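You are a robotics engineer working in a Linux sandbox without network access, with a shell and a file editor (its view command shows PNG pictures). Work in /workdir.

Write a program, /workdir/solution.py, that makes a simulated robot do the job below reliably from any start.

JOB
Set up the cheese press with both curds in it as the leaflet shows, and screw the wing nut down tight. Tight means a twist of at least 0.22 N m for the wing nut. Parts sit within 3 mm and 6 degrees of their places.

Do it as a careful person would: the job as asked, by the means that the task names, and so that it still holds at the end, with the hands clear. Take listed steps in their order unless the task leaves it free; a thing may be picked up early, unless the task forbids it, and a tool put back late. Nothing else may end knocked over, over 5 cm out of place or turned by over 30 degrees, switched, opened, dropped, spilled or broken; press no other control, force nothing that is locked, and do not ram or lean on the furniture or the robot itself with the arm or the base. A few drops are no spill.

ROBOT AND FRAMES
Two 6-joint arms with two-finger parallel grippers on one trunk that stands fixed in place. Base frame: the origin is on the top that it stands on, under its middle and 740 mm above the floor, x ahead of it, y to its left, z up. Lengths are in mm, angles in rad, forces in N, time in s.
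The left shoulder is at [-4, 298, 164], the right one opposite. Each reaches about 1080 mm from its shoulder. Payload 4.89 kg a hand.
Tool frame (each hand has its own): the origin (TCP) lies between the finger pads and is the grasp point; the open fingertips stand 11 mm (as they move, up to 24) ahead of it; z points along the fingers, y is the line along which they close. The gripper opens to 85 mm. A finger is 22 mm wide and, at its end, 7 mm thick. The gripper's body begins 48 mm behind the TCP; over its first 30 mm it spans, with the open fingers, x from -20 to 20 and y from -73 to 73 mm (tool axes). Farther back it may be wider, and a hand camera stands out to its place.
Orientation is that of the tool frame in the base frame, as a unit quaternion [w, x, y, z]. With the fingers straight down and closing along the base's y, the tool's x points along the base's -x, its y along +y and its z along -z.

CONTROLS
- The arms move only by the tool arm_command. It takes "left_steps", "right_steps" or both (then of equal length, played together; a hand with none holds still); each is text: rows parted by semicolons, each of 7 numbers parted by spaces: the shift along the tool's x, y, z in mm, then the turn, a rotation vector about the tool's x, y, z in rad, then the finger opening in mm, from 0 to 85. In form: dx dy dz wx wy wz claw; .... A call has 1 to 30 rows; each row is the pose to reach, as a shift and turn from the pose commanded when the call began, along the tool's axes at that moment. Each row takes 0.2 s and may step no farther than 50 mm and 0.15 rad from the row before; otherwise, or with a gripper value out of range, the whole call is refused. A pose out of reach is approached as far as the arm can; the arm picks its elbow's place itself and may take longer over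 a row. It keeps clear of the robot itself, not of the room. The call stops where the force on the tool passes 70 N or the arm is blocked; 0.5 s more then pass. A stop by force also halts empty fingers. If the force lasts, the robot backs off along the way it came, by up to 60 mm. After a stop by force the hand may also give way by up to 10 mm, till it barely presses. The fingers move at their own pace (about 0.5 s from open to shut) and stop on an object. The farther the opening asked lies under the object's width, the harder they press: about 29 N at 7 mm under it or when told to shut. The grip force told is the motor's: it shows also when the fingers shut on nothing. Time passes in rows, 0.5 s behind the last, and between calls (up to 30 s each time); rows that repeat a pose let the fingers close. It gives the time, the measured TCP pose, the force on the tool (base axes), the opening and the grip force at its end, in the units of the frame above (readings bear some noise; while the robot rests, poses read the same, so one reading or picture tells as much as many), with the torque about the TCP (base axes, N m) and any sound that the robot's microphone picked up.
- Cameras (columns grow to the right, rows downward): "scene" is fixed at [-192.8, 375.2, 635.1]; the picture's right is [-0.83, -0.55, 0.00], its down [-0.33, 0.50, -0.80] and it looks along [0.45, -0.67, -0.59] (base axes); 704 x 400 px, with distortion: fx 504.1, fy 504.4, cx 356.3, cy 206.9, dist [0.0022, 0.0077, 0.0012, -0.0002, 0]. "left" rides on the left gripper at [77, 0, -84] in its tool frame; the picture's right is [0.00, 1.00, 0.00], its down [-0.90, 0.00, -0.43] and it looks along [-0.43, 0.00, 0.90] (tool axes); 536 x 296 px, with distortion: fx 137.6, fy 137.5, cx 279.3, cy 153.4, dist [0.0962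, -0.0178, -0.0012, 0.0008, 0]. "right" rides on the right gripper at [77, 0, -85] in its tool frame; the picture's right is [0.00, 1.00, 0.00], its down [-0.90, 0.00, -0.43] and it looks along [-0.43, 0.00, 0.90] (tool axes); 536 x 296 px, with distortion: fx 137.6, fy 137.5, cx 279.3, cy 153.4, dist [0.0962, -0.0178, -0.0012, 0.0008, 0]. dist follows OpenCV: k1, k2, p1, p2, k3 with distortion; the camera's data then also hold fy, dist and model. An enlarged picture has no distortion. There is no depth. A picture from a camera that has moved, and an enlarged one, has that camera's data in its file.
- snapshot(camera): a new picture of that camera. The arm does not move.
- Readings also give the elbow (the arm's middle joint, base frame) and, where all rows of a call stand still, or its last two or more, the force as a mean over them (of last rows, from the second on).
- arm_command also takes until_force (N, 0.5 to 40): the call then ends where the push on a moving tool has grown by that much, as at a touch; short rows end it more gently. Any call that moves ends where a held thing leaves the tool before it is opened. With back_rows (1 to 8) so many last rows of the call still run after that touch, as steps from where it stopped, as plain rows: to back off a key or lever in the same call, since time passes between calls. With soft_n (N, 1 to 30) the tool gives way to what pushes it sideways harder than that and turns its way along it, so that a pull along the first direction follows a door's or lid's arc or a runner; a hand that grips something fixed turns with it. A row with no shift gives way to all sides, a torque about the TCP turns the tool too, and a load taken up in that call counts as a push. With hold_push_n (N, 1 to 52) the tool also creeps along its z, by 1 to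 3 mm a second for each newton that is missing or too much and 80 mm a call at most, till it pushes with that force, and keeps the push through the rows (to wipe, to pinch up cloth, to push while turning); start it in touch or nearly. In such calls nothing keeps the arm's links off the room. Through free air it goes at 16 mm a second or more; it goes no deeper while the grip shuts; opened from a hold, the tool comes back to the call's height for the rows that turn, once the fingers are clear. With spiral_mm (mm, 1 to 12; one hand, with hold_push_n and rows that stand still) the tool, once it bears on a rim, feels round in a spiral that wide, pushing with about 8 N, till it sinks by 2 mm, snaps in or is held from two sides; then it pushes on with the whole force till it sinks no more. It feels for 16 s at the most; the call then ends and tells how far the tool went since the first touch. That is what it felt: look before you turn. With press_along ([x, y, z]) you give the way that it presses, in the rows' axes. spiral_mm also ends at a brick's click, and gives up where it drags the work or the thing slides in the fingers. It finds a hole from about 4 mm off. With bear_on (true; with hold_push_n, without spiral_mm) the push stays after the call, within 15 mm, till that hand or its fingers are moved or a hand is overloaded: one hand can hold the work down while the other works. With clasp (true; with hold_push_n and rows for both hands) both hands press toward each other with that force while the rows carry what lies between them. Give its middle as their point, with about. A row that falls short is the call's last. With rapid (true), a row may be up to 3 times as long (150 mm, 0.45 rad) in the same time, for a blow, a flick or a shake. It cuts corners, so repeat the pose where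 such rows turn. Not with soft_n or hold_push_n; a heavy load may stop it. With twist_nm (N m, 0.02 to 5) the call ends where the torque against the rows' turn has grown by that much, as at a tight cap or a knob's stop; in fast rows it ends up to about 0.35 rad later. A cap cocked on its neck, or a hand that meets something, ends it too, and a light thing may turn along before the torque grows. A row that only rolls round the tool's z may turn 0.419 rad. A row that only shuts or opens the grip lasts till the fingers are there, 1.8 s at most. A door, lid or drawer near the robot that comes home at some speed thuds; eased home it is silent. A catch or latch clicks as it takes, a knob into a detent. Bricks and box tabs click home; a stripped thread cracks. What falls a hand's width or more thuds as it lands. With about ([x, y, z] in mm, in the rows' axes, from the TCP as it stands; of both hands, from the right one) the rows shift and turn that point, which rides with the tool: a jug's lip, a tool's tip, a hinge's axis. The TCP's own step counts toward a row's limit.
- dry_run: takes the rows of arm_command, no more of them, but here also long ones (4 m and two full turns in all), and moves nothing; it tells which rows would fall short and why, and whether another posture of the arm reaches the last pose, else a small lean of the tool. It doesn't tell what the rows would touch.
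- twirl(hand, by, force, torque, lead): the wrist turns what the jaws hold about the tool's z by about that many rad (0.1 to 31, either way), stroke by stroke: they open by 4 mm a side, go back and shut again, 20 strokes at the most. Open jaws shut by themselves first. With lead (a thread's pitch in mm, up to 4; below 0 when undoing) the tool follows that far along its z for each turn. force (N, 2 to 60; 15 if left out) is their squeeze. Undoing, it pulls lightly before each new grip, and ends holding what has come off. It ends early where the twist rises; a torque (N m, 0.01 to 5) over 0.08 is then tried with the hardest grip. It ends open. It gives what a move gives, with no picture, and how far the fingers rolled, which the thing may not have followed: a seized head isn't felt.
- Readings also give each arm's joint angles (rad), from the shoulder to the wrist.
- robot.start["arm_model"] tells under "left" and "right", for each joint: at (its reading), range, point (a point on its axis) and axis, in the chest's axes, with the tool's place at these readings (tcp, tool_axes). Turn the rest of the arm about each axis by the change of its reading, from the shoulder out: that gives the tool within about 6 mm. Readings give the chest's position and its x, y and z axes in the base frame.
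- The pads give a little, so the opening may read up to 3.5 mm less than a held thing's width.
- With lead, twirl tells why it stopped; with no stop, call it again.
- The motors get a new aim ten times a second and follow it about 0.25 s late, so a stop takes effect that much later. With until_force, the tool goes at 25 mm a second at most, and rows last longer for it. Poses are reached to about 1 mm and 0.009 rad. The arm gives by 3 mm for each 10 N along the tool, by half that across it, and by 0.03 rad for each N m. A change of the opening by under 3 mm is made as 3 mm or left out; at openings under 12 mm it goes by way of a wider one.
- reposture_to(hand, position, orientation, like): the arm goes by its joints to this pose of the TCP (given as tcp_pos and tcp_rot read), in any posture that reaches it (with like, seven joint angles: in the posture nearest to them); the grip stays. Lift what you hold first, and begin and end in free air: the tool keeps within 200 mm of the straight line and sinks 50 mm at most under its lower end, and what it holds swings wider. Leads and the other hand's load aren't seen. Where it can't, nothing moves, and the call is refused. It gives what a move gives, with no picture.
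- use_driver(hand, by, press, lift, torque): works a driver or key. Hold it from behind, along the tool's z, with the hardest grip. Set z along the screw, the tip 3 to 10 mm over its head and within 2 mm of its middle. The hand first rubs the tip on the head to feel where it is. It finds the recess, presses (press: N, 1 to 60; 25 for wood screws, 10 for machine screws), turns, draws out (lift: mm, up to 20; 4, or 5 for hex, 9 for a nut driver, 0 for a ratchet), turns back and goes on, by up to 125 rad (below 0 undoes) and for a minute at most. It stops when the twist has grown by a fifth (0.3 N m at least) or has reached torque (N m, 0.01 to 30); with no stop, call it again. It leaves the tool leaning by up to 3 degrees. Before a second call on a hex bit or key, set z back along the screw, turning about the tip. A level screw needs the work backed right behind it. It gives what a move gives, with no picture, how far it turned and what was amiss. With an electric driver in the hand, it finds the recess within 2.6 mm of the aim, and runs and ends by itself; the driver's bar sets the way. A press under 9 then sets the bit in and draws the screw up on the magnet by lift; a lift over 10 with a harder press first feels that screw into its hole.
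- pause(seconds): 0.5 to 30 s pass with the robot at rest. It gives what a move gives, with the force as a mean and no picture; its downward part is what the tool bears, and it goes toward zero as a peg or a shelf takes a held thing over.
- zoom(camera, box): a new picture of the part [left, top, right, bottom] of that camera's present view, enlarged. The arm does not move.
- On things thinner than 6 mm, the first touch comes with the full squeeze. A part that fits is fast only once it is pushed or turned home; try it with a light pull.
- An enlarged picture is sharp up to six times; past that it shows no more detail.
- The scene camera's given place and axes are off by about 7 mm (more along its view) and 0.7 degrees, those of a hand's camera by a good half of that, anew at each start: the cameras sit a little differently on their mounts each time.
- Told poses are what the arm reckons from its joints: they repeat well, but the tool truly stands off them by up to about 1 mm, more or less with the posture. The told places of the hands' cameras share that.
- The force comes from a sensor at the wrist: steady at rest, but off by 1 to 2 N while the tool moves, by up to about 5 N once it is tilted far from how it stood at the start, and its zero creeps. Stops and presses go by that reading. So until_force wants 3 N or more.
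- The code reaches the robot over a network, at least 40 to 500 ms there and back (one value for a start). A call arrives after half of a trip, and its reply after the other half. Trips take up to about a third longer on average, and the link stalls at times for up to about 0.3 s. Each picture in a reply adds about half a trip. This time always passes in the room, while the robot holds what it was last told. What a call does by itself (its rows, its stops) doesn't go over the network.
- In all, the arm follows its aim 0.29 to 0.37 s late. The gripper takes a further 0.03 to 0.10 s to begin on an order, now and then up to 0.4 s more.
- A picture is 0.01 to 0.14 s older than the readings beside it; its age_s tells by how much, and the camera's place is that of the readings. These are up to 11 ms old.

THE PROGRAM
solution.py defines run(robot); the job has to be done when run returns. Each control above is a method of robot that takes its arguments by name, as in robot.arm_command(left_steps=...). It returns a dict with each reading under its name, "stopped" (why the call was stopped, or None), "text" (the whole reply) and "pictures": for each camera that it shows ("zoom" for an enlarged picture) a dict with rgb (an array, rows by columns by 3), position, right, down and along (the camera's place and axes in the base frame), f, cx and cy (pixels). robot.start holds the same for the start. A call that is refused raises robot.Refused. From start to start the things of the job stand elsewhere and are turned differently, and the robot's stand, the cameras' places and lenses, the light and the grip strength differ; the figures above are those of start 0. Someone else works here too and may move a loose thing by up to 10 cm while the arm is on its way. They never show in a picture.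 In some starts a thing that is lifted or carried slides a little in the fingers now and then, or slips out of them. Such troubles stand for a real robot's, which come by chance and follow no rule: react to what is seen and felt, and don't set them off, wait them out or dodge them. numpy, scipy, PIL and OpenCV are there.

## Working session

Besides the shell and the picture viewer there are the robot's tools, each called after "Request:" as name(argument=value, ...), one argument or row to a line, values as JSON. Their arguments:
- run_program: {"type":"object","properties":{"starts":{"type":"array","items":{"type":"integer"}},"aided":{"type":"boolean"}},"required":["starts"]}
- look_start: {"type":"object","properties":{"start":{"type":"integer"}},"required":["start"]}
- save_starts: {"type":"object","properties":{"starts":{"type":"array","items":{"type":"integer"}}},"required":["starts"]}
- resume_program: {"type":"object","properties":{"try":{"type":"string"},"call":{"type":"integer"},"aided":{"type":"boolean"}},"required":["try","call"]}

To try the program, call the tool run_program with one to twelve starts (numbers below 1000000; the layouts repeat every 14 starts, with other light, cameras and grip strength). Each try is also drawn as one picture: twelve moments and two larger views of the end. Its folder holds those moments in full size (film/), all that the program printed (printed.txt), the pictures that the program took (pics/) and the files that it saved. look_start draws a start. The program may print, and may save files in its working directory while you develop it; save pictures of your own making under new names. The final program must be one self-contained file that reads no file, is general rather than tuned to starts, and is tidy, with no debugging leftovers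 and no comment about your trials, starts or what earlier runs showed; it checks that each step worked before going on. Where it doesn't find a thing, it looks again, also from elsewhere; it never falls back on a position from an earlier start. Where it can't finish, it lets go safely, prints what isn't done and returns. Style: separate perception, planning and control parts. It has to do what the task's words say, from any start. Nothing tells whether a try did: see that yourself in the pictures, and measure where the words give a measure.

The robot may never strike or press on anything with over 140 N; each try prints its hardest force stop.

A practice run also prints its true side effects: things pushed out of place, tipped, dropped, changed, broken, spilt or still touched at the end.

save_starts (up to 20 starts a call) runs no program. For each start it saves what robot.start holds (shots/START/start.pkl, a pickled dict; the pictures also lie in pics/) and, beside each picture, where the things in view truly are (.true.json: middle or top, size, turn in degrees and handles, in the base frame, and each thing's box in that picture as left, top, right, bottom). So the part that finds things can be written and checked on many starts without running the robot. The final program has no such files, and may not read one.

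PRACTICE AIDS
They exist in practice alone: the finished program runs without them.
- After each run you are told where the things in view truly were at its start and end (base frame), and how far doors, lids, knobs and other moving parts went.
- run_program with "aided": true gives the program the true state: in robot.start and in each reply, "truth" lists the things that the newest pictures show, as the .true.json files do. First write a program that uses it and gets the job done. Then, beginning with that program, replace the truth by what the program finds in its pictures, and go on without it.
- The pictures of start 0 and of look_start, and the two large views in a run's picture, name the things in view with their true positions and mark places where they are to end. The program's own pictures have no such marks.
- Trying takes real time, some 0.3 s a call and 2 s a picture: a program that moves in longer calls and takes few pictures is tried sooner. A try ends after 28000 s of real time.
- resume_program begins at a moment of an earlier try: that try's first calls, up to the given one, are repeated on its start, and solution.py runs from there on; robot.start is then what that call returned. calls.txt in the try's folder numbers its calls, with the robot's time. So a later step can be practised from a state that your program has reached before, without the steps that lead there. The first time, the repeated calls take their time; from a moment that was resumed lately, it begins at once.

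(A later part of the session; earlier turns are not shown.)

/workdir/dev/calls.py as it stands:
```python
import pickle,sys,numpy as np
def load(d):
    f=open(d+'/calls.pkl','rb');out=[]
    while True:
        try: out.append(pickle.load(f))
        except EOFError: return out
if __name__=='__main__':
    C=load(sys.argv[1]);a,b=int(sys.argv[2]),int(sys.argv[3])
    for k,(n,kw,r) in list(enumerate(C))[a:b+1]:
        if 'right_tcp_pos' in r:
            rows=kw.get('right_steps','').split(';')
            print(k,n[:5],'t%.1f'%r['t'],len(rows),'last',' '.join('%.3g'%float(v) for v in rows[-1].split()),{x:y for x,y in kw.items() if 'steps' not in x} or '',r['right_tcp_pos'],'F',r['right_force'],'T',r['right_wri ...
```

Request:
run_program(
  starts=[5,3],
  aided=true,
)

```text
start 5: the program crashed; ended at 357 s after 173 calls; force stops 0; side effects: none; picture: runs/037_start5/film.png
truly, at the start (base frame, mm): press base middle [396.0, -180.0, 90.0], turned -101.0 degrees; whey pan middle [180.0, -189.0, 8.0], turned 161.0 degrees; cheese mould middle [184.0, 4.0, 31.0], turned -21.0 degrees; curd middle [445.0, 111.0, 21.0], turned 100.0 degrees; follower middle [270.0, -346.0, 27.0], turned 1.0 degrees; cheese mould middle [182.0, 109.0, 31.0], turned 72.0 degrees; curd middle [366.0, 8.0, 29.0], turned 6.0 degrees; follower middle [182.0, -347.0, 27.0], turned -8.0 degrees; crossbar middle [329.0, -432.0, 8.0], turned -5.0 degrees; spring middle [350.0, -327.0, 15.0], turned 135.0 degrees; washer middle [460.0, -366.0, 22.0], turned -109.0 degrees; wing nut middle [208.0, -471.0, 11.0], turned -31.0 degrees; airlock middle [423.0, 215.0, 43.0], turned -90.0 degrees; cider flagons leaflet middle [612.0, 385.0, 133.0], turned -90.0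 degrees; cheese pressing frame leaflet middle [606.0, -222.0, 133.0], turned -90.0 degrees; peg block middle [436.0, -357.0, 13.0], turned -19.0 degrees
truly, at the end (base frame, mm): press base middle [396.0, -180.0, 90.0], turned -101.0 degrees; whey pan middle [180.0, -189.0, 8.0], turned 161.0 degrees; cheese mould middle [184.0, 4.0, 31.0], turned -21.0 degrees; curd middle [445.0, 111.0, 21.0], turned 100.0 degrees; follower middle [270.0, -346.0, 27.0], turned 1.0 degrees; cheese mould middle [182.0, 109.0, 31.0], turned 72.0 degrees; curd middle [280.0, -100.0, 27.0], turned -90.0 degrees; follower middle [182.0, -347.0, 27.0], turned -8.0 degrees; crossbar middle [329.0, -432.0, 8.0], turned -5.0 degrees; spring middle [350.0, -327.0, 15.0], turned 135.0 degrees; washer middle [460.0, -366.0, 22.0], turned -109.0 degrees; wing nut middle [208.0, -471.0, 11.0], turned -31.0 degrees; cheese pressing frame leaflet middle [606.0, -222.0, 133.0], turned -90.0 degrees; peg block middle [436.0, -357.0, 13.0], turned -19.0 degrees
[#43] aside HARNESS lays curd
[#53] aside [ 300.67 -103.39   29.47] 85.94
[#55] slid [-2.42  0.37 -2.87] [ -0.25 -15.73   0.11] 0.67
[#55] aside [ 300.46 -104.48   32.44] 94.06
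[#92] aside LIES [([444.0, 111.0, 21.0], 0, 0), ([279.0, -101.0, 28.0], 90, -90)]
[#92] aside PUSH curd 70 5 14.32 [ 278.79 -100.8    27.82] [265.13 -97.71  21.42]
   #101 t=237 arm_command STOP stopped in row 11 (right hand): the held thing left the tool; the commanded pose is now the measured one
[#118] aside [ 280.  -100.     2.5] 0.00
RIGHTED curd # 126
[#126] aside HARNESS lays curd
[#136] aside [ 300.95 -100.04   29.45] 85.94
[#173] aside LIES [([444.0, 111.0, 21.0], 0, 0), ([279.0, -101.0, 27.0], 90, -90)]
Traceback (most recent call last):
  File "solution.py", line 6, in run
    lab(robot,sets[n],n)
    ~~~^^^^^^^^^^^^^^^^^
  File "/workdir/dev/stress.py", line 55, in lab
    log('aside','HARNESS rakes',part.middle,way,np.degrees(yaw_of(plan.tools[0])-b),'axis',part.pose[:3,2]);w.hand.opening=8;w.inspect(part,backed(plan.tools[0],45),True,.05);w.push(part,plan);w.recover()
                                                                  ^^^^
UnboundLocalError: cannot access local variable 'plan' where it is not associated with a value

start 3: the program crashed; ended at 652 s after 264 calls; force stops 0; side effects: none; picture: runs/037_start3/film.png
truly, at the start (base frame, mm): press base middle [340.0, -196.0, 90.0], turned -96.0 degrees; whey pan middle [142.0, -195.0, 8.0], turned 13.0 degrees; cheese mould middle [133.0, -48.0, 31.0], turned 24.0 degrees; curd middle [339.0, 80.0, 25.0], turned -91.0 degrees; follower middle [186.0, -377.0, 27.0], turned 155.0 degrees; cheese mould middle [239.0, 106.0, 31.0], turned 41.0 degrees; curd middle [462.0, -5.0, 29.0], turned 152.0 degrees; follower middle [307.0, -373.0, 27.0], turned -178.0 degrees; crossbar middle [403.0, -451.0, 8.0], turned 9.0 degrees; spring middle [479.0, -143.0, 15.0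], turned 25.0 degrees; washer middle [463.0, -367.0, 22.0], turned -78.0 degrees; wing nut middle [449.0, -271.0, 11.0], turned -4.0 degrees; cheese pressing frame leaflet middle [612.0, -237.0, 133.0], turned -90.0 degrees; peg block middle [438.0, -372.0, 13.0], turned 12.0 degrees; airlock middle [423.0, 215.0, 43.0], turned -90.0 degrees; curd slate middle [394.0, 12.0, 4.0], turned -97.0 degrees
truly, at the end (base frame, mm): press base middle [340.0, -196.0, 90.0], turned -96.0 degrees; whey pan middle [142.0, -195.0, 8.0], turned 13.0 degrees; curd middle [339.0, 80.0, 25.0], turned -91.0 degrees; follower middle [186.0, -377.0, 27.0], turned 155.0 degrees; curd middle [459.0, 120.0, 27.0], turned 108.0 degrees; follower middle [240.0, 0.0, 27.0], turned 120.0 degrees; crossbar middle [403.0, -451.0, 8.0], turned 9.0 degrees; spring middle [479.0, -143.0, 15.0], turned 25.0 degrees; washer middle [463.0, -367.0, 22.0], turned -78.0 degrees; wing nut middle [449.0, -271.0, 11.0], turned -4.0 degrees
[#43] aside HARNESS lays follower
[#53] aside [213.17   2.29  30.93] 85.94
[#90] aside LIES [([248.0, 5.0, 18.0], 117, -63), ([186.0, -378.0, 27.0], 0, 0)]
harness trouble 'NoneType' object has no attribute 'tools'
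[#131] aside [231.36 -15.1   20.86] 40.11
[#151] aside [240.    0.    2.5] 0.00
RIGHTED follower # 157
[#157] aside HARNESS lays follower
[#167] aside [213.14   2.04  30.93] 85.94
[#203] aside LIES [([242.0, -1.0, 18.0], 117, 63), ([186.0, -378.0, 27.0], 0, 0)]
[#216] aside [257.39   0.14  20.86] 40.11
[#233] aside [240.    0.    2.5] 0.00
RIGHTED follower # 239
[#239] aside HARNESS lays curd
[#249] aside [456.06 140.57  29.55] 85.94
[#251] slid [ 1.32  0.14 -0.51] [ 0.38  8.01 -0.02] 0.55
[#251] aside [480.   126.22  29.55] 85.94
Traceback (most recent call last):
  File "solution.py", line 6, in run
    lab(robot,sets[n],n)
    ~~~^^^^^^^^^^^^^^^^^
  File "/workdir/dev/stress.py", line 46, in lab
    w.recover();log('aside','LIES',[(p.middle.round().tolist(),round(np.degrees(lean_of(p.pose))),round(np.degrees(np.arcsin(p.pose[2,0])))) for p in w.loose if p.shape is shape])
    ~~~~~~~~~^^
  File "/workdir/dev/sol.py", line 2185, in recover
    self.take_stock()
    ~~~~~~~~~~~~~~~^^
  File "/workdir/dev/sol.py", line 1697, in take_stock
    self.overview += self.survey(stations)
                     ~~~~~~~~~~~^^^^^^^^^^
  File "/workdir/dev/sol.py", line 1687, in survey
    self.travel(station)
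    ~~~~~~~~~~~^^^^^^^^^
  File "/workdir/dev/sol.py", line 1649, in travel
    return self.hand.move(*legs)
           ~~~~~~~~~~~~~~^^^^^^^
  File "/workdir/dev/sol.py", line 1492, in move
    raise Trouble(f"the arm did not get through ({stop})")
sol.Trouble: the arm did not get through (the arm fell short)
```

```bash
cd /workdir; ls; ls runs | tail -20; wc -l src/*.py; cat solution.py | head -30
```

```text
dev
pics
runs
shots
solution.py
src
start0
031_start75
031_start76
031_start77
031_start78
031_start79
031_start80
031_start81
031_start82
032_start2
032_start5
033_start83
033_start84
034_start2
034_start3
034_start5
034_start6
035_start5
036_start5
037_start3
037_start5
   330 src/s0_geometry.py
   238 src/s1a_fit.py
   258 src/s1b_scan.py
   102 src/s2a_arm.py
   458 src/s2b_plan.py
   162 src/s3_control.py
   675 src/s4_job.py
  2223 total
import sys,os; sys.path.insert(0,'/workdir/dev')
from stress import *
def run(robot):
    n=int(os.getcwd().split('start')[-1])
    sets={5:[CURD,[CURD],CURD,CURD],3:[[FOLLOWER],FOLLOWER,CURD]}
    lab(robot,sets[n],n)
```

```bash
cd /workdir/dev; python3 calls.py ../runs/037_start3 248 266 | cut -c1-260
```

```text
248 arm_c t603.6 5 last -9.68 0 -12.7 0 0 0 49.7  [459.7, 3.2, 54.3] F [-0.2, -0.3, -1.6] T [0.04, -0.07, 0.04] w 50.4 2.0 
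250 arm_c t609.9 23 last 84.8 29.5 -58.9 -0.0102 1.5 0.0815 49.7  [461.7, 110.3, 50.0] F [0.0, 2.1, 0.0] T [-0.31, -0.05, 0.06] w 50.4 2.0 
252 arm_c t617.0 27 last 22.9 -4.66 -6.07 0.649 -0.577 -2.88 49.7  [455.2, 119.3, 71.6] F [0.0, 1.3, -0.2] T [-0.19, 0.02, -0.01] w 50.4 2.1 
253 arm_c t622.4 22 last 9.74 7.59 14.2 0.126 0.503 -2.06 49.7  [451.0, 117.9, 53.4] F [0.1, 0.6, 0.5] T [-0.06, 0.11, 0.02] w 49.9 2.1 
255 arm_c t624.6 4 last -3.16 -0.00637 3.64 0 0 0 49.7  [451.0, 117.9, 48.6] F [0.1, 0.9, 0.3] T [-0.08, 0.1, -0.02] w 49.9 1.7 
256 arm_c t627.6 11 last -7.21 -0.0141 8.31 0 0 0 49.7 {'until_force': 3} [451.2, 117.6, 39.7] F [0.1, 0.9, 0.5] T [-0.07, 0.08, -0.01] w 50.4 1.6 stopped in row 11 
257 arm_c t628.9 2 last 0 0 0 0 0 0 52.9  [451.4, 117.6, 39.9] F [0.7, 0.6, 1.6] T [-0.08, 0.11, -0.01] w 53.5 0.9 
258 arm_c t630.3 2 last 0 0 0 0 0 0 56.1  [451.3, 117.6, 39.9] F [0.3, 0.8, 1.1] T [-0.06, 0.1, 0.0] w 56.4 0.2 
259 arm_c t631.8 2 last 0 0 0 0 0 0 67  [451.3, 117.6, 39.9] F [0.3, 0.8, 1.0] T [-0.06, 0.09, 0.0] w 67.7 0.1 
260 arm_c t633.9 6 last 19.7 0.0385 -22.7 0 0 0 67  [451.4, 117.3, 70.6] F [0.1, 1.0, 0.7] T [-0.08, 0.03, -0.03] w 67.7 0.1 
261 arm_c t636.3 7 last 16.4 0.0311 -18.9 0 0 0 67  [451.1, 117.2, 95.0] F [0.1, 0.8, 0.9] T [-0.07, 0.05, -0.01] w 67.7 0.1 
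262 arm_c t643.5 30 last 125 600 -238 -0.808 0.365 2.7 67  [575.7, -475.3, 353.0] F [0.5, -0.2, 0.3] T [0.06, 0.04, 0.03] w 67.7 0.1 
263 arm_c t649.8 27 last 414 -50.1 -48.2 0.144 0.552 3.06 67  [227.8, -709.3, 374.1] F [0.3, 0.3, 0.1] T [-0.04, 0.03, 0.0] w 67.7 0.2 
264 arm_c t651.5 4 last 27.8 13.1 -4.19 -0.0238 -0.0344 -0.312 67  [258.1, -706.5, 378.6] F [-0.3, 0.2, 0.1] T [-0.04, -0.05, 0.01] w 67.7 0.0 
```

```bash
cd /workdir; cat src/s3_control.py; cat src/s2a_arm.py
```

```text
# ======================================================================================
# CONTROL
# ======================================================================================

class Trouble(Exception):
    """A step did not go as it should; it may be tried again."""


class Slipped(Trouble):
    """The held part left the fingers."""


def separation(pose, other):
    """How far two poses are apart, a turn counted at 150 mm from its axis."""
    return np.hypot(length((pose - other)[:3, 3]), 150 * length(rotation_of(inverse(pose) @ other)))


def nearest_on(path, pose):
    """The stretch of the path that passes nearest to the pose, and the nearest pose on it."""
    candidates = []
    for a, b in zip(path, path[1:]):
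        row, reached = (np.r_[step[:3, 3], 150 * rotation_of(step)] for step in (inverse(a) @ b, inverse(a) @ pose))
        candidates.append(between(a, b, np.clip(row @ reached / (row @ row + 1e-9), 0, 1)))
    return min(enumerate(candidates), key=lambda candidate: separation(candidate[1], pose))


def paced(start, leg, step):
    """Poses along the leg, at most step mm apart, that begin and end gently."""
    path = [start, *leg]
    sizes = [max(length(b[:3, 3] - a[:3, 3]) / step, length(rotation_of(inverse(a) @ b)) / 0.13, 1e-6)
             for a, b in zip(path, path[1:])]
    marks = np.r_[0, np.cumsum(sizes)]
    if marks[-1] < 0.005:
        return []
    strides = np.r_[0.5, np.ones(int(np.ceil(marks[-1])) - 1), 0.5] if step > 5 else np.ones(int(np.ceil(marks[-1])))
    poses = []
    for mark in np.cumsum(strides) / strides.sum() * marks[-1]:
        k = min(np.searchsorted(marks, mark), len(sizes))
        poses.append(between(path[k - 1], path[k], (mark - marks[k - 1]) / sizes[k - 1]))
    return poses


class Hand:
    """One of the robot's hands. Rows count from its commanded pose, so it keeps track of that as aim."""

    def __init__(self, robot, side):
        self.robot, self.side = robot, side
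        self.lens = robot.start["pictures"][side]
        self.note(robot.start)
        self.aim, self.agreed = self.pose, 20
        self.opening = min(self.width, OPEN)
        self.holding = self.firm = False
        self.camera = inverse(self.pose) @ camera_pose(self.lens)

    def note(self, reply):
        def reading(name):
            return np.array(reply[f"{self.side}_{name}"], float)

        w, x, y, z = reading("tcp_rot")
        self.pose = shift(*reading("tcp_pos")) @ turn(Rotation.from_quat([x, y, z, w]).as_rotvec())
        self.joints = reading("joint angles")[[0, 1, 3, 4, 5, 6]]
        self.width, self.squeeze = float(reading("grip_width")), float(reading("grip_force"))
        self.force, self.torque = reading("force"), reading("wrist_torque")

    def rows(self, poses):
        steps = [inverse(self.aim) @ pose for pose in poses]
        text = ";".join(" ".join(f"{v:.5f}" for v in (*s[:3, 3], *rotation_of(s), self.opening)) for s in steps)
        return {f"{self.side}_steps": text}

    def play(self, poses, **options):
        """Run through the poses, a row each. Returns why the robot stopped early, or None."""
        while poses:
            swept = np.cumsum([length(rotation_of(inverse(a) @ b)) for a, b in zip([self.aim, *poses], poses)])
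            count = int(np.clip((swept < PI + 0.003).sum(), 1, 30))
            start, rows, poses = self.aim, poses[:count], poses[count:]
            reply = self.robot.arm_command(**self.rows(rows), **options)
            self.note(reply)
            stop = reply["stopped"]
            row, self.aim = nearest_on([start, *rows], self.pose) if stop else (count, rows[-1])
            give = 0.6 * length(self.force)
            if "now the measured" in (stop or "") or separation(self.aim, self.pose) > 6 + give:
                self.aim, self.agreed, stop = self.pose, 1, stop or "the arm fell short"
            if self.holding and self.firm and (self.squeeze < 0.7 or self.width < 1.2):
                self.holding = False
                raise Slipped("the part slipped out of the fingers")
            if stop and "left the tool" in stop:   # a light grip sets this off too; a picture will tell
                rest = [*rows[row:], *poses]
                poses = [*paced(self.aim, rest[:1], 20.0), *rest[1:]]
            elif stop:
                return stop
        return None

    def move(self, *legs, step=40.0):
        """Move through free air along the legs and come to rest. If the arm is held up, it goes back a little."""
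        path = [self.aim]
        for leg in legs:
            path += paced(path[-1], leg, step)
        if len(path) == 1:
            return
        stop = self.play([*path[1:], path[-1], path[-1]])
        if stop:
            row, _ = nearest_on(path, self.pose)
            self.play(paced(self.aim, path[row::-1][:3], 15.0))
            raise Trouble(f"the arm did not get through ({stop})")
        self.agreed += 1
        position = self.aim[:3, 3] + (self.pose - self.aim)[:3, 3] * max(1 / self.agreed, 0.2)
        self.aim = between(self.aim, self.pose, 1 / self.agreed)
        self.aim[:3, 3] = position

    def feel(self, leg, speed, force=4.0):
        """Go along the leg at that speed (mm/s) until something is touched. True if it was."""
        return bool(self.play([*paced(self.aim, leg, speed * 0.2), leg[-1]], until_force=force))

    def set_fingers(self, opening):
        self.opening = float(np.clip(opening, 0, OPEN))
        self.play([self.aim, self.aim])

    def grip(self, width):
        """Close on a thing of that width. True if it is held."""
        self.set_fingers(width - 8)
        self.holding = self.firm = max(width - 3.6, 1.4) < self.width < width + 2.5 and self.squeeze > 8
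        return self.holding

    def cradle(self, width):
        """Close on a soft thing just enough to carry it, well short of a dent. True if that was done.

        So light a grip hardly shows in the readings; only a picture tells whether it holds.
        """
        for _ in range(4):
            self.set_fingers(width - 5.3)
            if self.width < width - 3.7:
                self.holding, self.firm = True, False
                break
            self.set_fingers(width + 2)
        return self.holding

    def release(self, opening):
        self.holding = False
        self.set_fingers(opening)

    def picture(self, points=None):
        """An enlarged picture that shows these points; without them, all that lies clear of the fingers."""
        height, width = self.lens["rgb"].shape[:2]
        centre = np.array([self.lens["cx"], self.lens["cy"]])
        if points is None:
            box = [centre[0] - 0.27 * width, 0, centre[0] + 0.27 * width, 0.54 * height]
        else:
            local = apply(inverse(self.pose @ self.camera), points)
            flat = (local[:, :2] / np.maximum(local[:, 2:], 10)).clip(-1.8, 1.8)
            square = (flat ** 2).sum(axis=1, keepdims=True).clip(0, 3.5)
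            k1, k2 = self.lens["dist"][:2]
            pixels = centre + self.lens["f"] * flat * (1 + k1 * square + k2 * square ** 2)
            low, high = pixels.min(axis=0), pixels.max(axis=0)
            size = np.array([width, height])
            half = size / 2 * np.clip(((high - low + 12) / size).max(), 1 / 6, 1)
            middle = np.clip((low + high) / 2, half, size - half)
            box = [*(middle - half), *(middle + half)]
        picture = self.robot.zoom(camera=self.side, box=[int(round(v)) for v in box])["pictures"]["zoom"]
        self.pose = camera_pose(picture) @ inverse(self.camera)
        return picture


# ======================================================================================
# PLANNING
# ======================================================================================

# The mast between the arms, as capsules: two end points and a radius.
MAST = np.array([(0, 0, 0, 0, 0, 60, 52), (-70, 0, 108, 66, 0, 108, 28), (5, 0, 105, -170, 0, 890, 22)], float)


def capsule_distance(points, capsules):
    """How far each point lies outside the nearest capsule."""
    start, axis = capsules[:, :3], capsules[:, 3:6] - capsules[:, :3]
    offset = points[:, None] - start
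    share = np.clip((offset * axis).sum(axis=-1) / (axis * axis).sum(axis=-1), 0, 1)
    return (length(offset - share[..., None] * axis) - capsules[:, 6]).min(axis=1)


def beads(capsules, spacing=25.0):
    """Centres and radii of balls that fill the capsules."""
    centres = [np.linspace(c[:3], c[3:6], int(length(c[3:6] - c[:3]) / spacing) + 2) for c in capsules]
    return np.vstack(centres), np.concatenate([np.full(len(p), c[6]) for p, c in zip(centres, capsules)])


class Arm:
    """Kinematics of one arm with the elbow up and the wrist reaching outward."""

    def __init__(self, start, hand):
        chain = start["arm_model"][hand]
        joints = np.array(chain["point"])[[0, 1, 3, 4, 5, 6]]
        self.limits = np.array(chain["range"])[[0, 1, 3, 4, 5, 6]]
        self.mirror = np.diag([1.0, 1.0 if hand == "right" else -1.0, 1.0, 1.0])
        self.foot = joints[0] + start["chest position"]
        across = np.array(chain["axis"][1])
        reach = [length(np.cross(b - a, across)) for a, b in zip(joints[1:3], joints[2:4])]
        self.upper, self.fore = reach
        self.side = abs((joints[4] - joints[0]) @ across)
        self.knuckle = abs((joints[5] - joints[4]) @ chain["axis"][5])
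        self.hand = abs((chain["tcp"] - joints[4]) @ chain["axis"][6])

    def frames(self, joints):
        """Poses of the shoulder, the elbow, the two wrist joints and the tool."""
        swing, lift, bend, pitch, roll, twist = joints
        shoulder = turn(Z * swing)
        elbow = shoulder @ turn(Y * lift) @ shift(z=self.upper)
        wrist = elbow @ turn(Y * bend) @ shift(z=self.fore) @ turn(-Y * pitch)
        centre = wrist @ shift(self.knuckle, self.side)
        tool = centre @ turn(X * (PI / 2 - roll)) @ turn(Y * PI) @ turn(Z * twist) @ shift(z=self.hand)
        return [shift(*self.foot) @ self.mirror @ frame @ self.mirror
                for frame in (shoulder, elbow, wrist, centre, tool)]

    def tool(self, joints):
        return self.frames(joints)[-1]

    def solve(self, tool, room=0.04):
        """The joint angles for a tool pose, or None where it isn't reached with that much room in each joint."""
        tool = self.mirror @ shift(*-self.foot) @ tool @ self.mirror
        centre = tool[:3, 3] - self.hand * tool[:3, 2]
        if length(centre[:2]) < self.side + 20:
            return None
        swing = np.arctan2(centre[1], centre[0]) - np.arcsin(self.side / length(centre[:2]))
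        tool = turn(-Z * swing) @ tool
        approach = tool[:3, 2]
        dip = np.arctan2(-approach[0], -approach[2])
        roll = np.arccos(np.clip(approach[1], -1, 1))
        twist = yaw_of(inverse(turn(Y * dip) @ turn(X * (PI / 2 - roll)) @ turn(Y * PI)) @ tool)
        wrist = tool[:3, 3] - self.hand * approach - self.knuckle * turn(Y * dip)[:3, 0]
        cosine = (wrist[0] ** 2 + wrist[2] ** 2 - self.upper ** 2 - self.fore ** 2) / (2 * self.upper * self.fore)
        if abs(cosine) > 0.97:
            return None
        bend = np.arccos(cosine)
        lift = np.arctan2(wrist[0], wrist[2]) - np.arctan2(self.fore * np.sin(bend), self.upper + self.fore * cosine)
        joints = np.array([swing, lift, bend, lift + bend - dip, roll, twist])
        inside = (joints > self.limits[:, 0] + room) & (joints < self.limits[:, 1] - room)
        return joints if inside.all() and 0.35 < roll < PI - 0.35 else None

    def sweep(self, start, goal):
        """Poses from start to goal: a straight line if it is short, else by the joints. None if out of reach."""
        first, last = self.solve(start, -0.05), self.solve(goal)
        if first is None or last is None:
            return None
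        count = int(max(length((goal - start)[:3, 3]) / 25, abs(last - first).max() / 0.15)) + 1
        if count <= 7 and length(rotation_of(inverse(start) @ goal)) < 0.5:
            return [between(start, goal, k / count) for k in range(1, count + 1)]
        return [self.tool(first + (last - first) * k / count) for k in range(1, count)] + [goal]

    def capsules(self, joints):
        """The links: the first four up to the elbow, the last three the wrist."""
        shoulder, elbow, wrist, centre, tool = self.frames(joints)
        inward = Y * self.mirror[1, 1]

        def link(frame, start, other, end, radius):
            return [*apply(frame, start), *apply(other, end), radius]

        return np.array([link(shoulder, -150 * Z, shoulder, 20 * Z, 62),
                         link(shoulder, 38 * inward, shoulder, 158 * inward, 60),
                         link(shoulder, 138 * inward, elbow, 138 * inward, 50),
                         link(elbow, 27 * inward, elbow, 147 * inward, 55),
                         link(elbow, 7 * inward, wrist, 7 * inward, 38),
                         link(wrist, -13 * inward, wrist, 127 * inward, 40),
                         link(wrist, self.side * inward - 10 * X, centre, 10 * X, 40),
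                         link(tool, -(self.hand + 20) * Z, tool, -165 * Z, 40)])
```

```bash
cd /workdir; cat src/s2b_plan.py
```

```text
CAMERA = shift(77, 0, -84.5) @ turn(-Y * np.arcsin(0.43)) @ turn(Z * PI / 2)   # roughly, in the tool frame
HAND_SKIN = gripper(OPEN)[1].surface(25.0)
ARM_BERTH = 22.0   # the robot keeps its arms this much farther from each other than from the mast
LOW = 45.0   # up to this height the pictures overstate what lies about


class Space:
    """Tells how much room the right arm has among a set of things.

    table is the corners of the table's top. lenience narrows the wider margins.
    """

    def __init__(self, arm, fixtures, table, solid_points, low_points, lenience=0.0):
        self.arm, self.fixtures, self.table, self.solid, self.low = arm, fixtures, table, solid_points, low_points
        self.least = -lenience * np.array([0, 1, 0, 1, 1, 1, 0])
        self.tall = solid_points[solid_points[:, 2] > 70][::3]

    def floor_plan(self, level=-np.inf):
        """A function that tells how far points lie, seen from above, from all that is higher than level."""
        things = np.vstack([self.solid, self.low])
        tree = cKDTree(things[things[:, 2] > level, :2])
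        return lambda points: tree.query(points[..., :2])[0]

    def inland(self, point):
        """How far a point lies within the part of the table where the hand works well."""
        x, y = point[:2]
        reach, behind_mast = length([x, y] - self.arm.foot[:2]), 120 + 0.4 * max(y, 0) - x
        return min(cv2.pointPolygonTest(self.table, (x, y), True) - 70, np.hypot(x, y) - 190,
                   reach - 270, 700 - reach, -behind_mast)

    def spare(self, tool, opening, load=None):
        """The room beyond the least that is allowed: all but the last entry have to be above zero.

        load is a held part, with its pose in the tool frame. The last entry is for low clutter.
        """
        joints = self.arm.solve(tool)
        if joints is None:
            return np.full(8, -100.0)
        back, (tips, body, _) = inverse(tool), gripper(round(opening))

        def gap(solid, points, frame=back):
            local = apply(frame, points)
            low, high = solid.bounds
            local = local[((local > low - 30) & (local < high + 30)).all(axis=1)]
            return min(solid.distance(local).min(initial=30), 30)

        links, skin = self.arm.capsules(joints), apply(tool, HAND_SKIN)
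        centres, radii = beads(links[4:])
        wrist = radii >= 40
        own = min(capsule_distance(skin, links[:3]).min(),
                  (capsule_distance(centres[wrist], links[:3]) - radii[wrist]).min())
        every, every_radii = beads(links[2:], 40)
        fixed = min(capsule_distance(skin, self.fixtures).min(),
                    (capsule_distance(every, self.fixtures) - every_radii).min() - 15)
        reach = min(capsule_distance(self.tall, links[4:]).min(initial=99), (centres[:, 2] - radii).min() - LOW)
        floor = min(apply(tool, tips.corners)[:, 2].min() + 1.5 * length(tool[:2, 2]) - 0.7, skin[:, 2].min() - 8)
        carried, low = 30.0, min(gap(tips, self.low), gap(body, self.low))
        if load:
            pose, cloud = tool @ load.pose, apply(tool, load.cloud[::7])
            carried = min(gap(load.shape.solid, self.solid, inverse(pose)), cloud[:, 2].min(),
                          capsule_distance(cloud, np.vstack([links[:3], self.fixtures])).min())
            low = min(low, gap(load.shape.solid, self.low, inverse(pose)))
        return np.array([gap(tips, self.solid) - 0.8, gap(body, self.solid) - 4.5, floor, reach - 12,
                         own - 33, fixed - 15, carried, low])

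    def discomfort(self, tools, opening):
        """A cost for standing at all these poses; infinite where one of them isn't allowed."""
        cost = 0.0
        for tool in tools:
            spare = self.spare(tool, opening)
            if (spare[:-1] < self.least).any():
                return np.inf
            cost = max(cost, np.exp(-spare / 10).clip(0, 3).sum() + 0.03 * self.arm.solve(tool)[5] ** 2)
        return cost

    def route(self, start, goal, opening, load=None):
        """Legs from start to goal, each a list of poses, no higher than they need to be; None if there is no way."""
        ends = [(tool, self.spare(tool, opening, load)) for tool in (start, goal)]
        if ends[1][1][:-1].min() < -3.5:
            return None

        def roomy(tool, margin):
            need = [np.minimum([15, 15, 15, 10, 0, 10, 15, 15], margin),
                    *(spare - 1 + 0.01 * margin * flat_gap(end, tool) for end, spare in ends)]
            return (self.spare(tool, opening, load) >= np.min(need, axis=0)).all()

        def raised(tool, height, aside):
            """The pose at that height, moved away from the arm's foot and the mast if it is near them."""
            offsets = (tool[:3, 3] - [self.arm.foot, np.zeros(3)]) * [1, 1, 0]
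            away = unit((offsets / length(offsets)[:, None] ** 4).sum(axis=0)) * (length(offsets).min() < 330)
            return shift(*away * aside + Z * max(height - tool[2, 3], 0)) @ tool

        def rise(a, b):
            count = int(length(a[:3, 3] - b[:3, 3]) / 15) + 1
            return [between(a, b, k / count) for k in range(1, count + 1)]

        lowest = min(start[2, 3], goal[2, 3])
        if flat_gap(start, goal) > 130:   # things may have been moved since they were seen
            hang = max((tool[2, 3] - apply(tool, load.cloud)[:, 2].min() for tool in (start, goal) if load), default=0)
            lowest = max(lowest, MOULD.height + 12 + hang if load else ROD_TOP + 50)
        heights = np.arange(lowest, max(lowest + 1, 430), 30)
        for margin, aside, height in itertools.product((15, 4, 0.5), (0, 70, 180), heights):
            a, b = raised(start, height, aside), raised(goal, height, aside)
            legs = [rise(start, a), self.arm.sweep(a, b), rise(b, goal)]
            if legs[1] and all(roomy(tool, margin) for tool in [*legs[1][::3], *itertools.chain(*legs)]):
                return legs
        return None


@dataclass
class Hold:
    """A way to hold a part: the point between the pads, and how far the fingertips reach past it.

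    With a heading of zero the fingers close along the part's y. aside moves them along their own width.
    """
    width: float
    opening: float
    point: tuple
    bite: float
    cost: float = 0.0
    aside: float = 0.0
    heading: float = 0.0

    def tool(self, tilt):
        """The tool's pose in the part's frame."""
        return tool_down(self.point, self.heading, tilt) @ shift(self.aside, 0, self.bite - finger_reach(self.width))


HOLDS = {
    PAN: [Hold(2, 16, (x, y, z), bite, cost) for y in (-41, 41)
          for x, z, bite, cost in ((30, 13, 2.4, 0), (-30, 13, 2.4, 1), (0, 12, 1.5, 2))],
    MOULD: [Hold(65, OPEN, (0, 0, 52), 10)],
    CURD: [Hold(55, 76, (0, 0, 35), 5), Hold(55, 76, (0, 0, 24), 8, 6)],
    FOLLOWER: [Hold(22, 44, (0, 0, 34), 10), Hold(22, 44, (0, 0, 32), 5, 3)],
    BAR: [Hold(30, 52, (x, 0, z), bite, cost + shallow) for z, bite, shallow in ((9, 6, 0), (11, 3, 2))
          for x, cost in ((0, 0), (28, 1), (-28, 2))],
    SPRING: [Hold(19, 40, (0, 0, 18), 8), Hold(19, 40, (0, 0, 18), 3, 1), Hold(19, 40, (0, 0, 15), 0, 2)],
    WASHER: [Hold(28, 46, (0, 0, 2), 3.5), Hold(28, 46, (0, 0, 2), 1.1, 1)],
    NUT: [Hold(18, 36, (0, 0, 6), 3.3), Hold(18, 36, (0, 0, 9), 2, 1)],
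}
# For righting a part. A nut is held by its wing tips, by a slanting hand with the pads' corners.
RIGHTING_HOLDS = {
    MOULD: [*HOLDS[MOULD], Hold(65, OPEN, (0, 0, 14), 10, 2)],
    NUT: [Hold(43, 58, (0, 0, 14.5), bite, cost, aside) for aside, bite, cost in ((0, 4, 0), (7.5, 3.5, 1), (-7.5, 3.5, 1))],
}
SAFE_LEAN = {MOULD: 0.65, CURD: 0.6, FOLLOWER: 0.7, NUT: 0.62}   # from here a part falls back on its foot
TILTS = (0.0, 0.25, -0.25, 0.45, -0.45, 0.65, -0.65, 0.8, -0.8, -0.95)
STEEP_TILTS = (1.25, 1.4, -1.4, -1.57)                 # with these a tipped part can still be stood on its edge
CARRYING_TILTS = (1.57, -1.25, 2.0, -2.0, 2.4, -2.4)   # with these it is not righted in one go
STANDOFF = 45.0
WING_ROOM = 60.0   # the opening at which the fingers pass round the nut's wings


@dataclass(eq=False)
class Seat:
    """Where a part belongs on the press. The heights are those of its underside."""
    shape: Shape
    offset: float   # along the board, from the rod
    level: float    # when it is home
    entry: float    # where it first meets what guides it

    def home(self, press):
        return press @ shift(self.offset, 0, self.level)


@dataclass
class Grasp:
    hold: Hold
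    part: np.ndarray   # the part's pose, in the guise that tool refers to
    tool: np.ndarray   # the tool's pose in the part's frame
    cost: float
    direct: bool = False   # whether the part can be seated as it is then held

    @property
    def opening(self):
        return self.hold.opening

    @property
    def tools(self):
        return [self.part @ self.tool]


@dataclass
class Push:
    """A stroke of the fingertips, for a part that can't be gripped as it lies."""
    opening: float
    part: np.ndarray      # the part's pose before
    outcome: np.ndarray   # and after
    tools: list
    cost: float
    width: float = 0.0    # if given, the fingers close lightly on the part, which is so wide


def backed(tool, distance):
    return tool @ shift(z=-distance)


def from_above(tool):
    """Whether the hand comes from above, with its fingers closing about level."""
    return abs(tool[2, 1]) < 0.25 and tool[2, 2] < -0.3


def holds_for(part):
    """The ways to hold a part as it rests now, the last ones for a tight spot."""
    holds = HOLDS[part.shape]
    if part.tipped and part.shape in RIGHTING_HOLDS:
        level = np.arctan2(part.pose[2, 1], part.pose[2, 0]) if part.shape.period else 0.0
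        holds = [replace(hold, heading=level) for hold in RIGHTING_HOLDS[part.shape]]
    return holds + [replace(hold, opening=hold.width + 7, cost=hold.cost + 3) for hold in holds if part.shape is not PAN]


def touches(tool, opening, points):
    local = apply(inverse(tool), points)
    return min(solid.distance(local).min() for solid in gripper(round(opening))) < 0.5


def cheapest(plans):
    return min((plan for plan in plans if plan and np.isfinite(plan.cost)), key=lambda plan: plan.cost, default=None)


def way_to_take(space, part, hold, tilt):
    """The roomiest grasp with that hold and tilt, or None."""
    grip = hold.tool(tilt)
    if touches(grip, hold.opening, part.shape.cloud):
        return None
    best = Grasp(hold, part.pose, grip, np.inf)
    for pose in part.shape.guises(part.pose):
        tool = pose @ grip
        if from_above(tool):
            cost = space.discomfort([tool, backed(tool, STANDOFF)], hold.opening)
            cost += hold.cost + 2 * abs(tilt) + 2 * (1 + tool[2, 2]) + 3 * abs(tool[2, 1])
            if cost < best.cost and (space.spare(tool, hold.width)[[0, 2]] > [-1, 0]).all():
                best = Grasp(hold, pose, grip, cost)
    return best if np.isfinite(best.cost) else None


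def ways_to_take(space, part, tilts=TILTS):
    return filter(None, (way_to_take(space, part, hold, tilt) for tilt in tilts for hold in holds_for(part)))


def can_take(space, part):
    return any(ways_to_take(space, part, TILTS + STEEP_TILTS + CARRYING_TILTS))


def release_pose(shape, target, grip, rim, opening):
    """Where the tool lets go: with the part at the target, or higher if the fingers would meet a rim."""
    tool = target @ grip
    tips = apply(tool, gripper(round(opening))[0].corners)[:, 2].min()
    return shift(z=max(rim + 1.5 - tips, 0) if shape is CURD else 0) @ tool


def way_to_set(space, shape, target, entry, hold, grip):
    """The cost and the guise of the target in which the hand has most room all the way down."""
    best, opening = (np.inf, None), min(hold.opening, hold.width + 12)
    for pose in shape.guises(target):
        if from_above(pose @ grip):
            tool = release_pose(shape, pose, grip, entry, hold.width)
            top = shift(z=entry + 10 - target[2, 3]) @ pose @ grip
            cost = space.discomfort([tool, between(tool, top, 0.5), top, shift(z=30) @ tool], opening)
            if cost < best[0]:
                best = cost, pose
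    return best


def screwed(pose, axis, angle):
    """The pose after a clockwise turn by that angle down the thread, which stands at axis."""
    return shift(z=-PITCH * angle / (2 * PI)) @ axis @ turn(-Z * angle) @ inverse(axis) @ pose


def way_to_screw(space, poses, grip):
    """Of the nut's poses, the one from which the hand turns it farthest and with most room, and that angle."""
    best = np.inf, None, 0.0
    for pose in poses:
        cost, wrist = 0.0, None
        for angle in np.linspace(0, PI, 9):
            tool = screwed(pose @ grip, pose, angle)
            cost = max(cost, space.discomfort([tool], WING_ROOM))
            if not np.isfinite(cost) or (angle and space.arm.solve(tool)[5] < wrist):
                break
            wrist = space.arm.solve(tool)[5]
            if angle and cost - 3 * angle < best[0]:
                best = cost - 3 * angle, pose, angle
    return best[1:]


def is_home(shape, pose, home):
    """Whether a measured pose is the home pose, with a margin for the measure's error."""
    error = min((inverse(home) @ guise for guise in shape.guises(pose)), key=lambda e: length(rotation_of(e)))
    middle = Z * shape.height / 2
    x, y, z = apply(error, middle) - middle
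    play = 5.0 if shape in (CURD, FOLLOWER, SPRING) else 2.5   # a wall or the rod keeps these in place
    return np.hypot(x, y) < play and -4.5 < z < 2.2 and lean_of(error) < 0.085 and (
        shape not in (PAN, BAR) or abs(yaw_of(error)) < 0.06)


def choose_grasp(space, part, seat, press):
    """The best grasp for a loose part, if possible one that also serves to seat it; None if there is none."""
    direct, indirect = [], []
    for tilt, hold in itertools.product(TILTS, holds_for(part)):
        if any(grasp.cost < hold.cost + 2 * abs(tilt) + 1 for grasp in direct):
            continue
        grasp = way_to_take(space, part, hold, tilt)
        indirect.append(grasp)
        if grasp and not (tilt and part.shape in (PAN, NUT) or part.tipped and part.shape in (CURD, NUT)):
            cost, _ = way_to_set(space, part.shape, seat.home(press), seat.entry, hold, grasp.tool)
            direct.append(replace(grasp, cost=grasp.cost + cost / 2, direct=True))
    return (cheapest(direct) or cheapest(indirect) or cheapest(ways_to_take(space, part, STEEP_TILTS))
            or cheapest(ways_to_take(space, part, CARRYING_TILTS)))


def way_to_push(space, part, bearing, path, outcome, opening=8.0, edge=11.0, quarters=(0, 1, 2, 3)):
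    """The roomiest stroke in which an edge of the fingertips follows a path, or None.

    The path's poses count from under the part's middle, with x toward bearing. The edge lies that
    far ahead of the fingers' middle. quarters are the turns of the hand that will do.
    """
    frame, pushes = placed([*part.middle[:2], part.underside], bearing), []
    for heading, tilt in itertools.product(np.array(quarters) * PI / 2, TILTS[:7]):
        hand = tool_down([0, 0, 0], heading, tilt) @ shift(edge * np.cos(heading), 0, -finger_reach(opening))
        tools = [frame @ pose @ hand for pose in path]
        if not touches(tools[0], opening, part.cloud):
            cost = space.discomfort([*tools, backed(tools[0], STANDOFF), backed(tools[-1], STANDOFF)], opening)
            pushes.append(Push(opening, part.pose, outcome, tools, cost + max(PI - lean_of(tool) for tool in tools)))
    return cheapest(pushes)


def way_to_flatten(space, nut):
    """A nut that lies on its hub rolls out of a grip: press both its wings down on the table."""
    bearing = np.arctan2(nut.pose[1, 2], nut.pose[0, 2])
    outcome = shift(*6 * nut.pose[:2, 2]) @ kindred_stances(nut)[0]
    return way_to_push(space, nut, bearing, [shift(3.5, 0, 24), shift(12.2, 0, 2.5)], outcome, 28, -11, (0, 2))


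def way_to_roll(space, curd):
    """A lying curd swings in a gentle grip: raise one end till it falls on the other, with what turn there is room for."""
    for angle, sign in itertools.product((PI / 3, PI / 6, 0), (1, -1)):
        way = sign * curd.pose[:2, 2]
        path = [shift(-12, 0, 24 + 18 * share) @ turn(Y * angle * share) for share in np.linspace(0, 1, 5)]
        outcome = shift(*curd.middle[:2] + 14 * way, curd.underside)
        push = way_to_push(space, curd, np.arctan2(way[1], way[0]), path, outcome, 70, 0, (0, 2))
        if push:
            return replace(push, width=HOLDS[CURD][0].width)
    return None


def way_to_rake(space, part):
    """A straight stroke that brings a part out of a tight spot, or None."""
    room, cloud, options = space.floor_plan(part.underside + 3), part.cloud[::5], []

    def openness(point):
        return min(room(point) - 110, space.inland(point), 0)

    for bearing in np.arange(0, 2 * PI, PI / 16):
        way = turn(Z * bearing)[:3, 0]
        for distance in itertools.takewhile(lambda d: room(cloud + d * way).min() > 3.6, range(30, 160, 20)):
            gain = openness(part.middle + distance * way) - openness(part.middle) - distance / 8
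            options.append((gain, bearing, distance, way))
    for gain, bearing, distance, way in sorted(options, key=lambda option: -option[0]):
        back = ((cloud - part.middle) @ way).min()
        path = [shift(back + ahead, 0, 8) for ahead in (-11, distance / 3, 2 * distance / 3, distance, distance - 5)]
        push = gain > 5 and way_to_push(space, part, bearing, path, shift(*distance * way) @ part.pose)
        if push:
            return push
    return None


def choose_plan(space, part, seat, press):
    """The next thing to do to a loose part: a Grasp, a Push, or None if the hand can't get at it."""
    if part.shape is NUT and part.tipped and lean_of(part.pose) < 1.85:
        return way_to_flatten(space, part) or way_to_rake(space, part)
    roll = part.shape is CURD and part.tipped and way_to_roll(space, part)
    return roll or choose_grasp(space, part, seat, press) or way_to_rake(space, part)


def vantages(space, tool, opening, load, target, screens, through=False):
    """Two poses near tool and turned like it that together show best where the target is.

    With through, the second one is tool itself.
    """
    level = turn(Z * yaw_of(tool))[:3, :3]
    offsets = [level @ step for step in itertools.product((0, -70, -35, 35, 70), (0, -75, 75), (0, 35, 70))]
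    poses, knowledge = [], []
    for offset in offsets:
        pose = shift(*offset) @ tool
        if offset.any() and min(space.spare(shift(z=z) @ pose, opening, load)[:-1].min() for z in (0, 60)) < 5:
            continue
        camera = pose @ CAMERA
        points = apply(target.pose, target.shape.outline(apply(inverse(target.pose), camera[:3, 3]))[0])
        local = apply(inverse(camera), points)
        own = [(gripper(round(opening))[2], pose)] + ([(load.shape.solid, pose @ load.pose)] if load else [])
        seen = (abs(local[:, :2]) < [1.3, 0.85] * local[:, 2:]).all(axis=1)
        seen &= ~hidden(points, camera[:3, 3], [*own, *screens], 2.0)
        ray = target.middle - camera[:3, 3]
        poses.append(pose)
        knowledge.append(seen.mean() ** 2 * (np.eye(3) - np.outer(unit(ray), unit(ray))) * (200 / length(ray)) ** 2)

    def doubt(pair):
        a, b = pair
        spread = np.diag(np.linalg.inv(knowledge[a] + knowledge[b] + 0.01 * np.eye(3))) @ [1, 1, 0.4]
        return np.log(spread) + (flat_gap(poses[a], poses[b]) + 1.5 * length((poses[b] - tool)[:3, 3])) / 600

    pairs = itertools.product(range(len(poses)), range(1 if through else len(poses)))
    return [poses[k] for k in min(pairs, key=doubt)]


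def ways_to_rest(part, grip):
    """How a held part may be put on the table, the best way first, each with the yaws that are worth trying.

    It stands upright; or it leans so little that it rights itself; or it lies, the nearer to upright the better.
    """
    shape = part.shape
    yield np.eye(4), shape.period or 0.1
    if part.tipped:
        leans = [turn(side * grip[:3, 1] * SAFE_LEAN.get(shape, 0.38)) for side in (-1, 1)]
        halfway = [pose for pose in stances(shape)[1:2] if lean_of(pose) < lean_of(part.pose) - 0.3]
        for pose in (min(leans, key=lambda lean: (lean @ grip)[2, 2]), *halfway, part.pose):
            tipped = Part(shape, pose)
            yield shift(*-tipped.middle[:2], -tipped.underside) @ pose, 2 * PI


def settled(shape, pose):
    """The part as it comes to rest when it is let go on the table in that pose."""
    if not Part(shape, pose).tipped:
        foot = min(pose, shape.upended(pose), key=lambda end: end[2, 3])
        pose = placed(foot[:3, 3], yaw_of(foot))
    return Part(shape, shift(z=-Part(shape, pose).underside) @ pose)


def is_handy(space, part):
    """Whether an upright part can be taken in a plain way, or a lying one be righted even if it turns a little."""
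    if not part.tipped:
        return any(way_to_take(space, part, hold, 0.0) for hold in holds_for(part) if hold.cost <= 1)
    turned = (Part(part.shape, spun(part, angle)) for angle in (0, 0.4, -0.4))
    return all(any(ways_to_take(space, each, STEEP_TILTS + TILTS)) for each in turned)


def free_spot(space, part, hold, grip, press):
    """A pose just over the bare table where the hand can let go of a held part and take it again well."""
    shape, room = part.shape, space.floor_plan()
    spots = np.array([(x, y, 2.5) for x in range(120, 500, 20) for y in range(-480, 200, 20)])
    spots = spots[[space.inland(spot) > 0 for spot in spots]]
    detour = length(spots - part.pose[:3, 3]) + length(spots - press[:3, 3])
    best = spots[np.argsort(detour / 40 - room(spots).clip(0, shape.radius + 50))[:60]]
    for (stance, period), spot in itertools.product(ways_to_rest(part, grip), best):
        for yaw in np.arange(0, period, PI / 6):
            pose = placed(spot, yaw) @ stance
            if room(apply(pose, shape.cloud)).min() > 12:
                _, pose = way_to_set(space, shape, pose, pose[2, 3], hold, grip)
                if pose is not None and is_handy(space, settled(shape, pose)):
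                    return pose
    return None


def feelers(spacing, rings):
    """Level shifts at which to try for a hole: none at first, then rings round that place."""
    return np.vstack([np.zeros(3), *(ring(k * spacing, 0, count=6 * k)[0] for k in range(1, rings + 1))])
```

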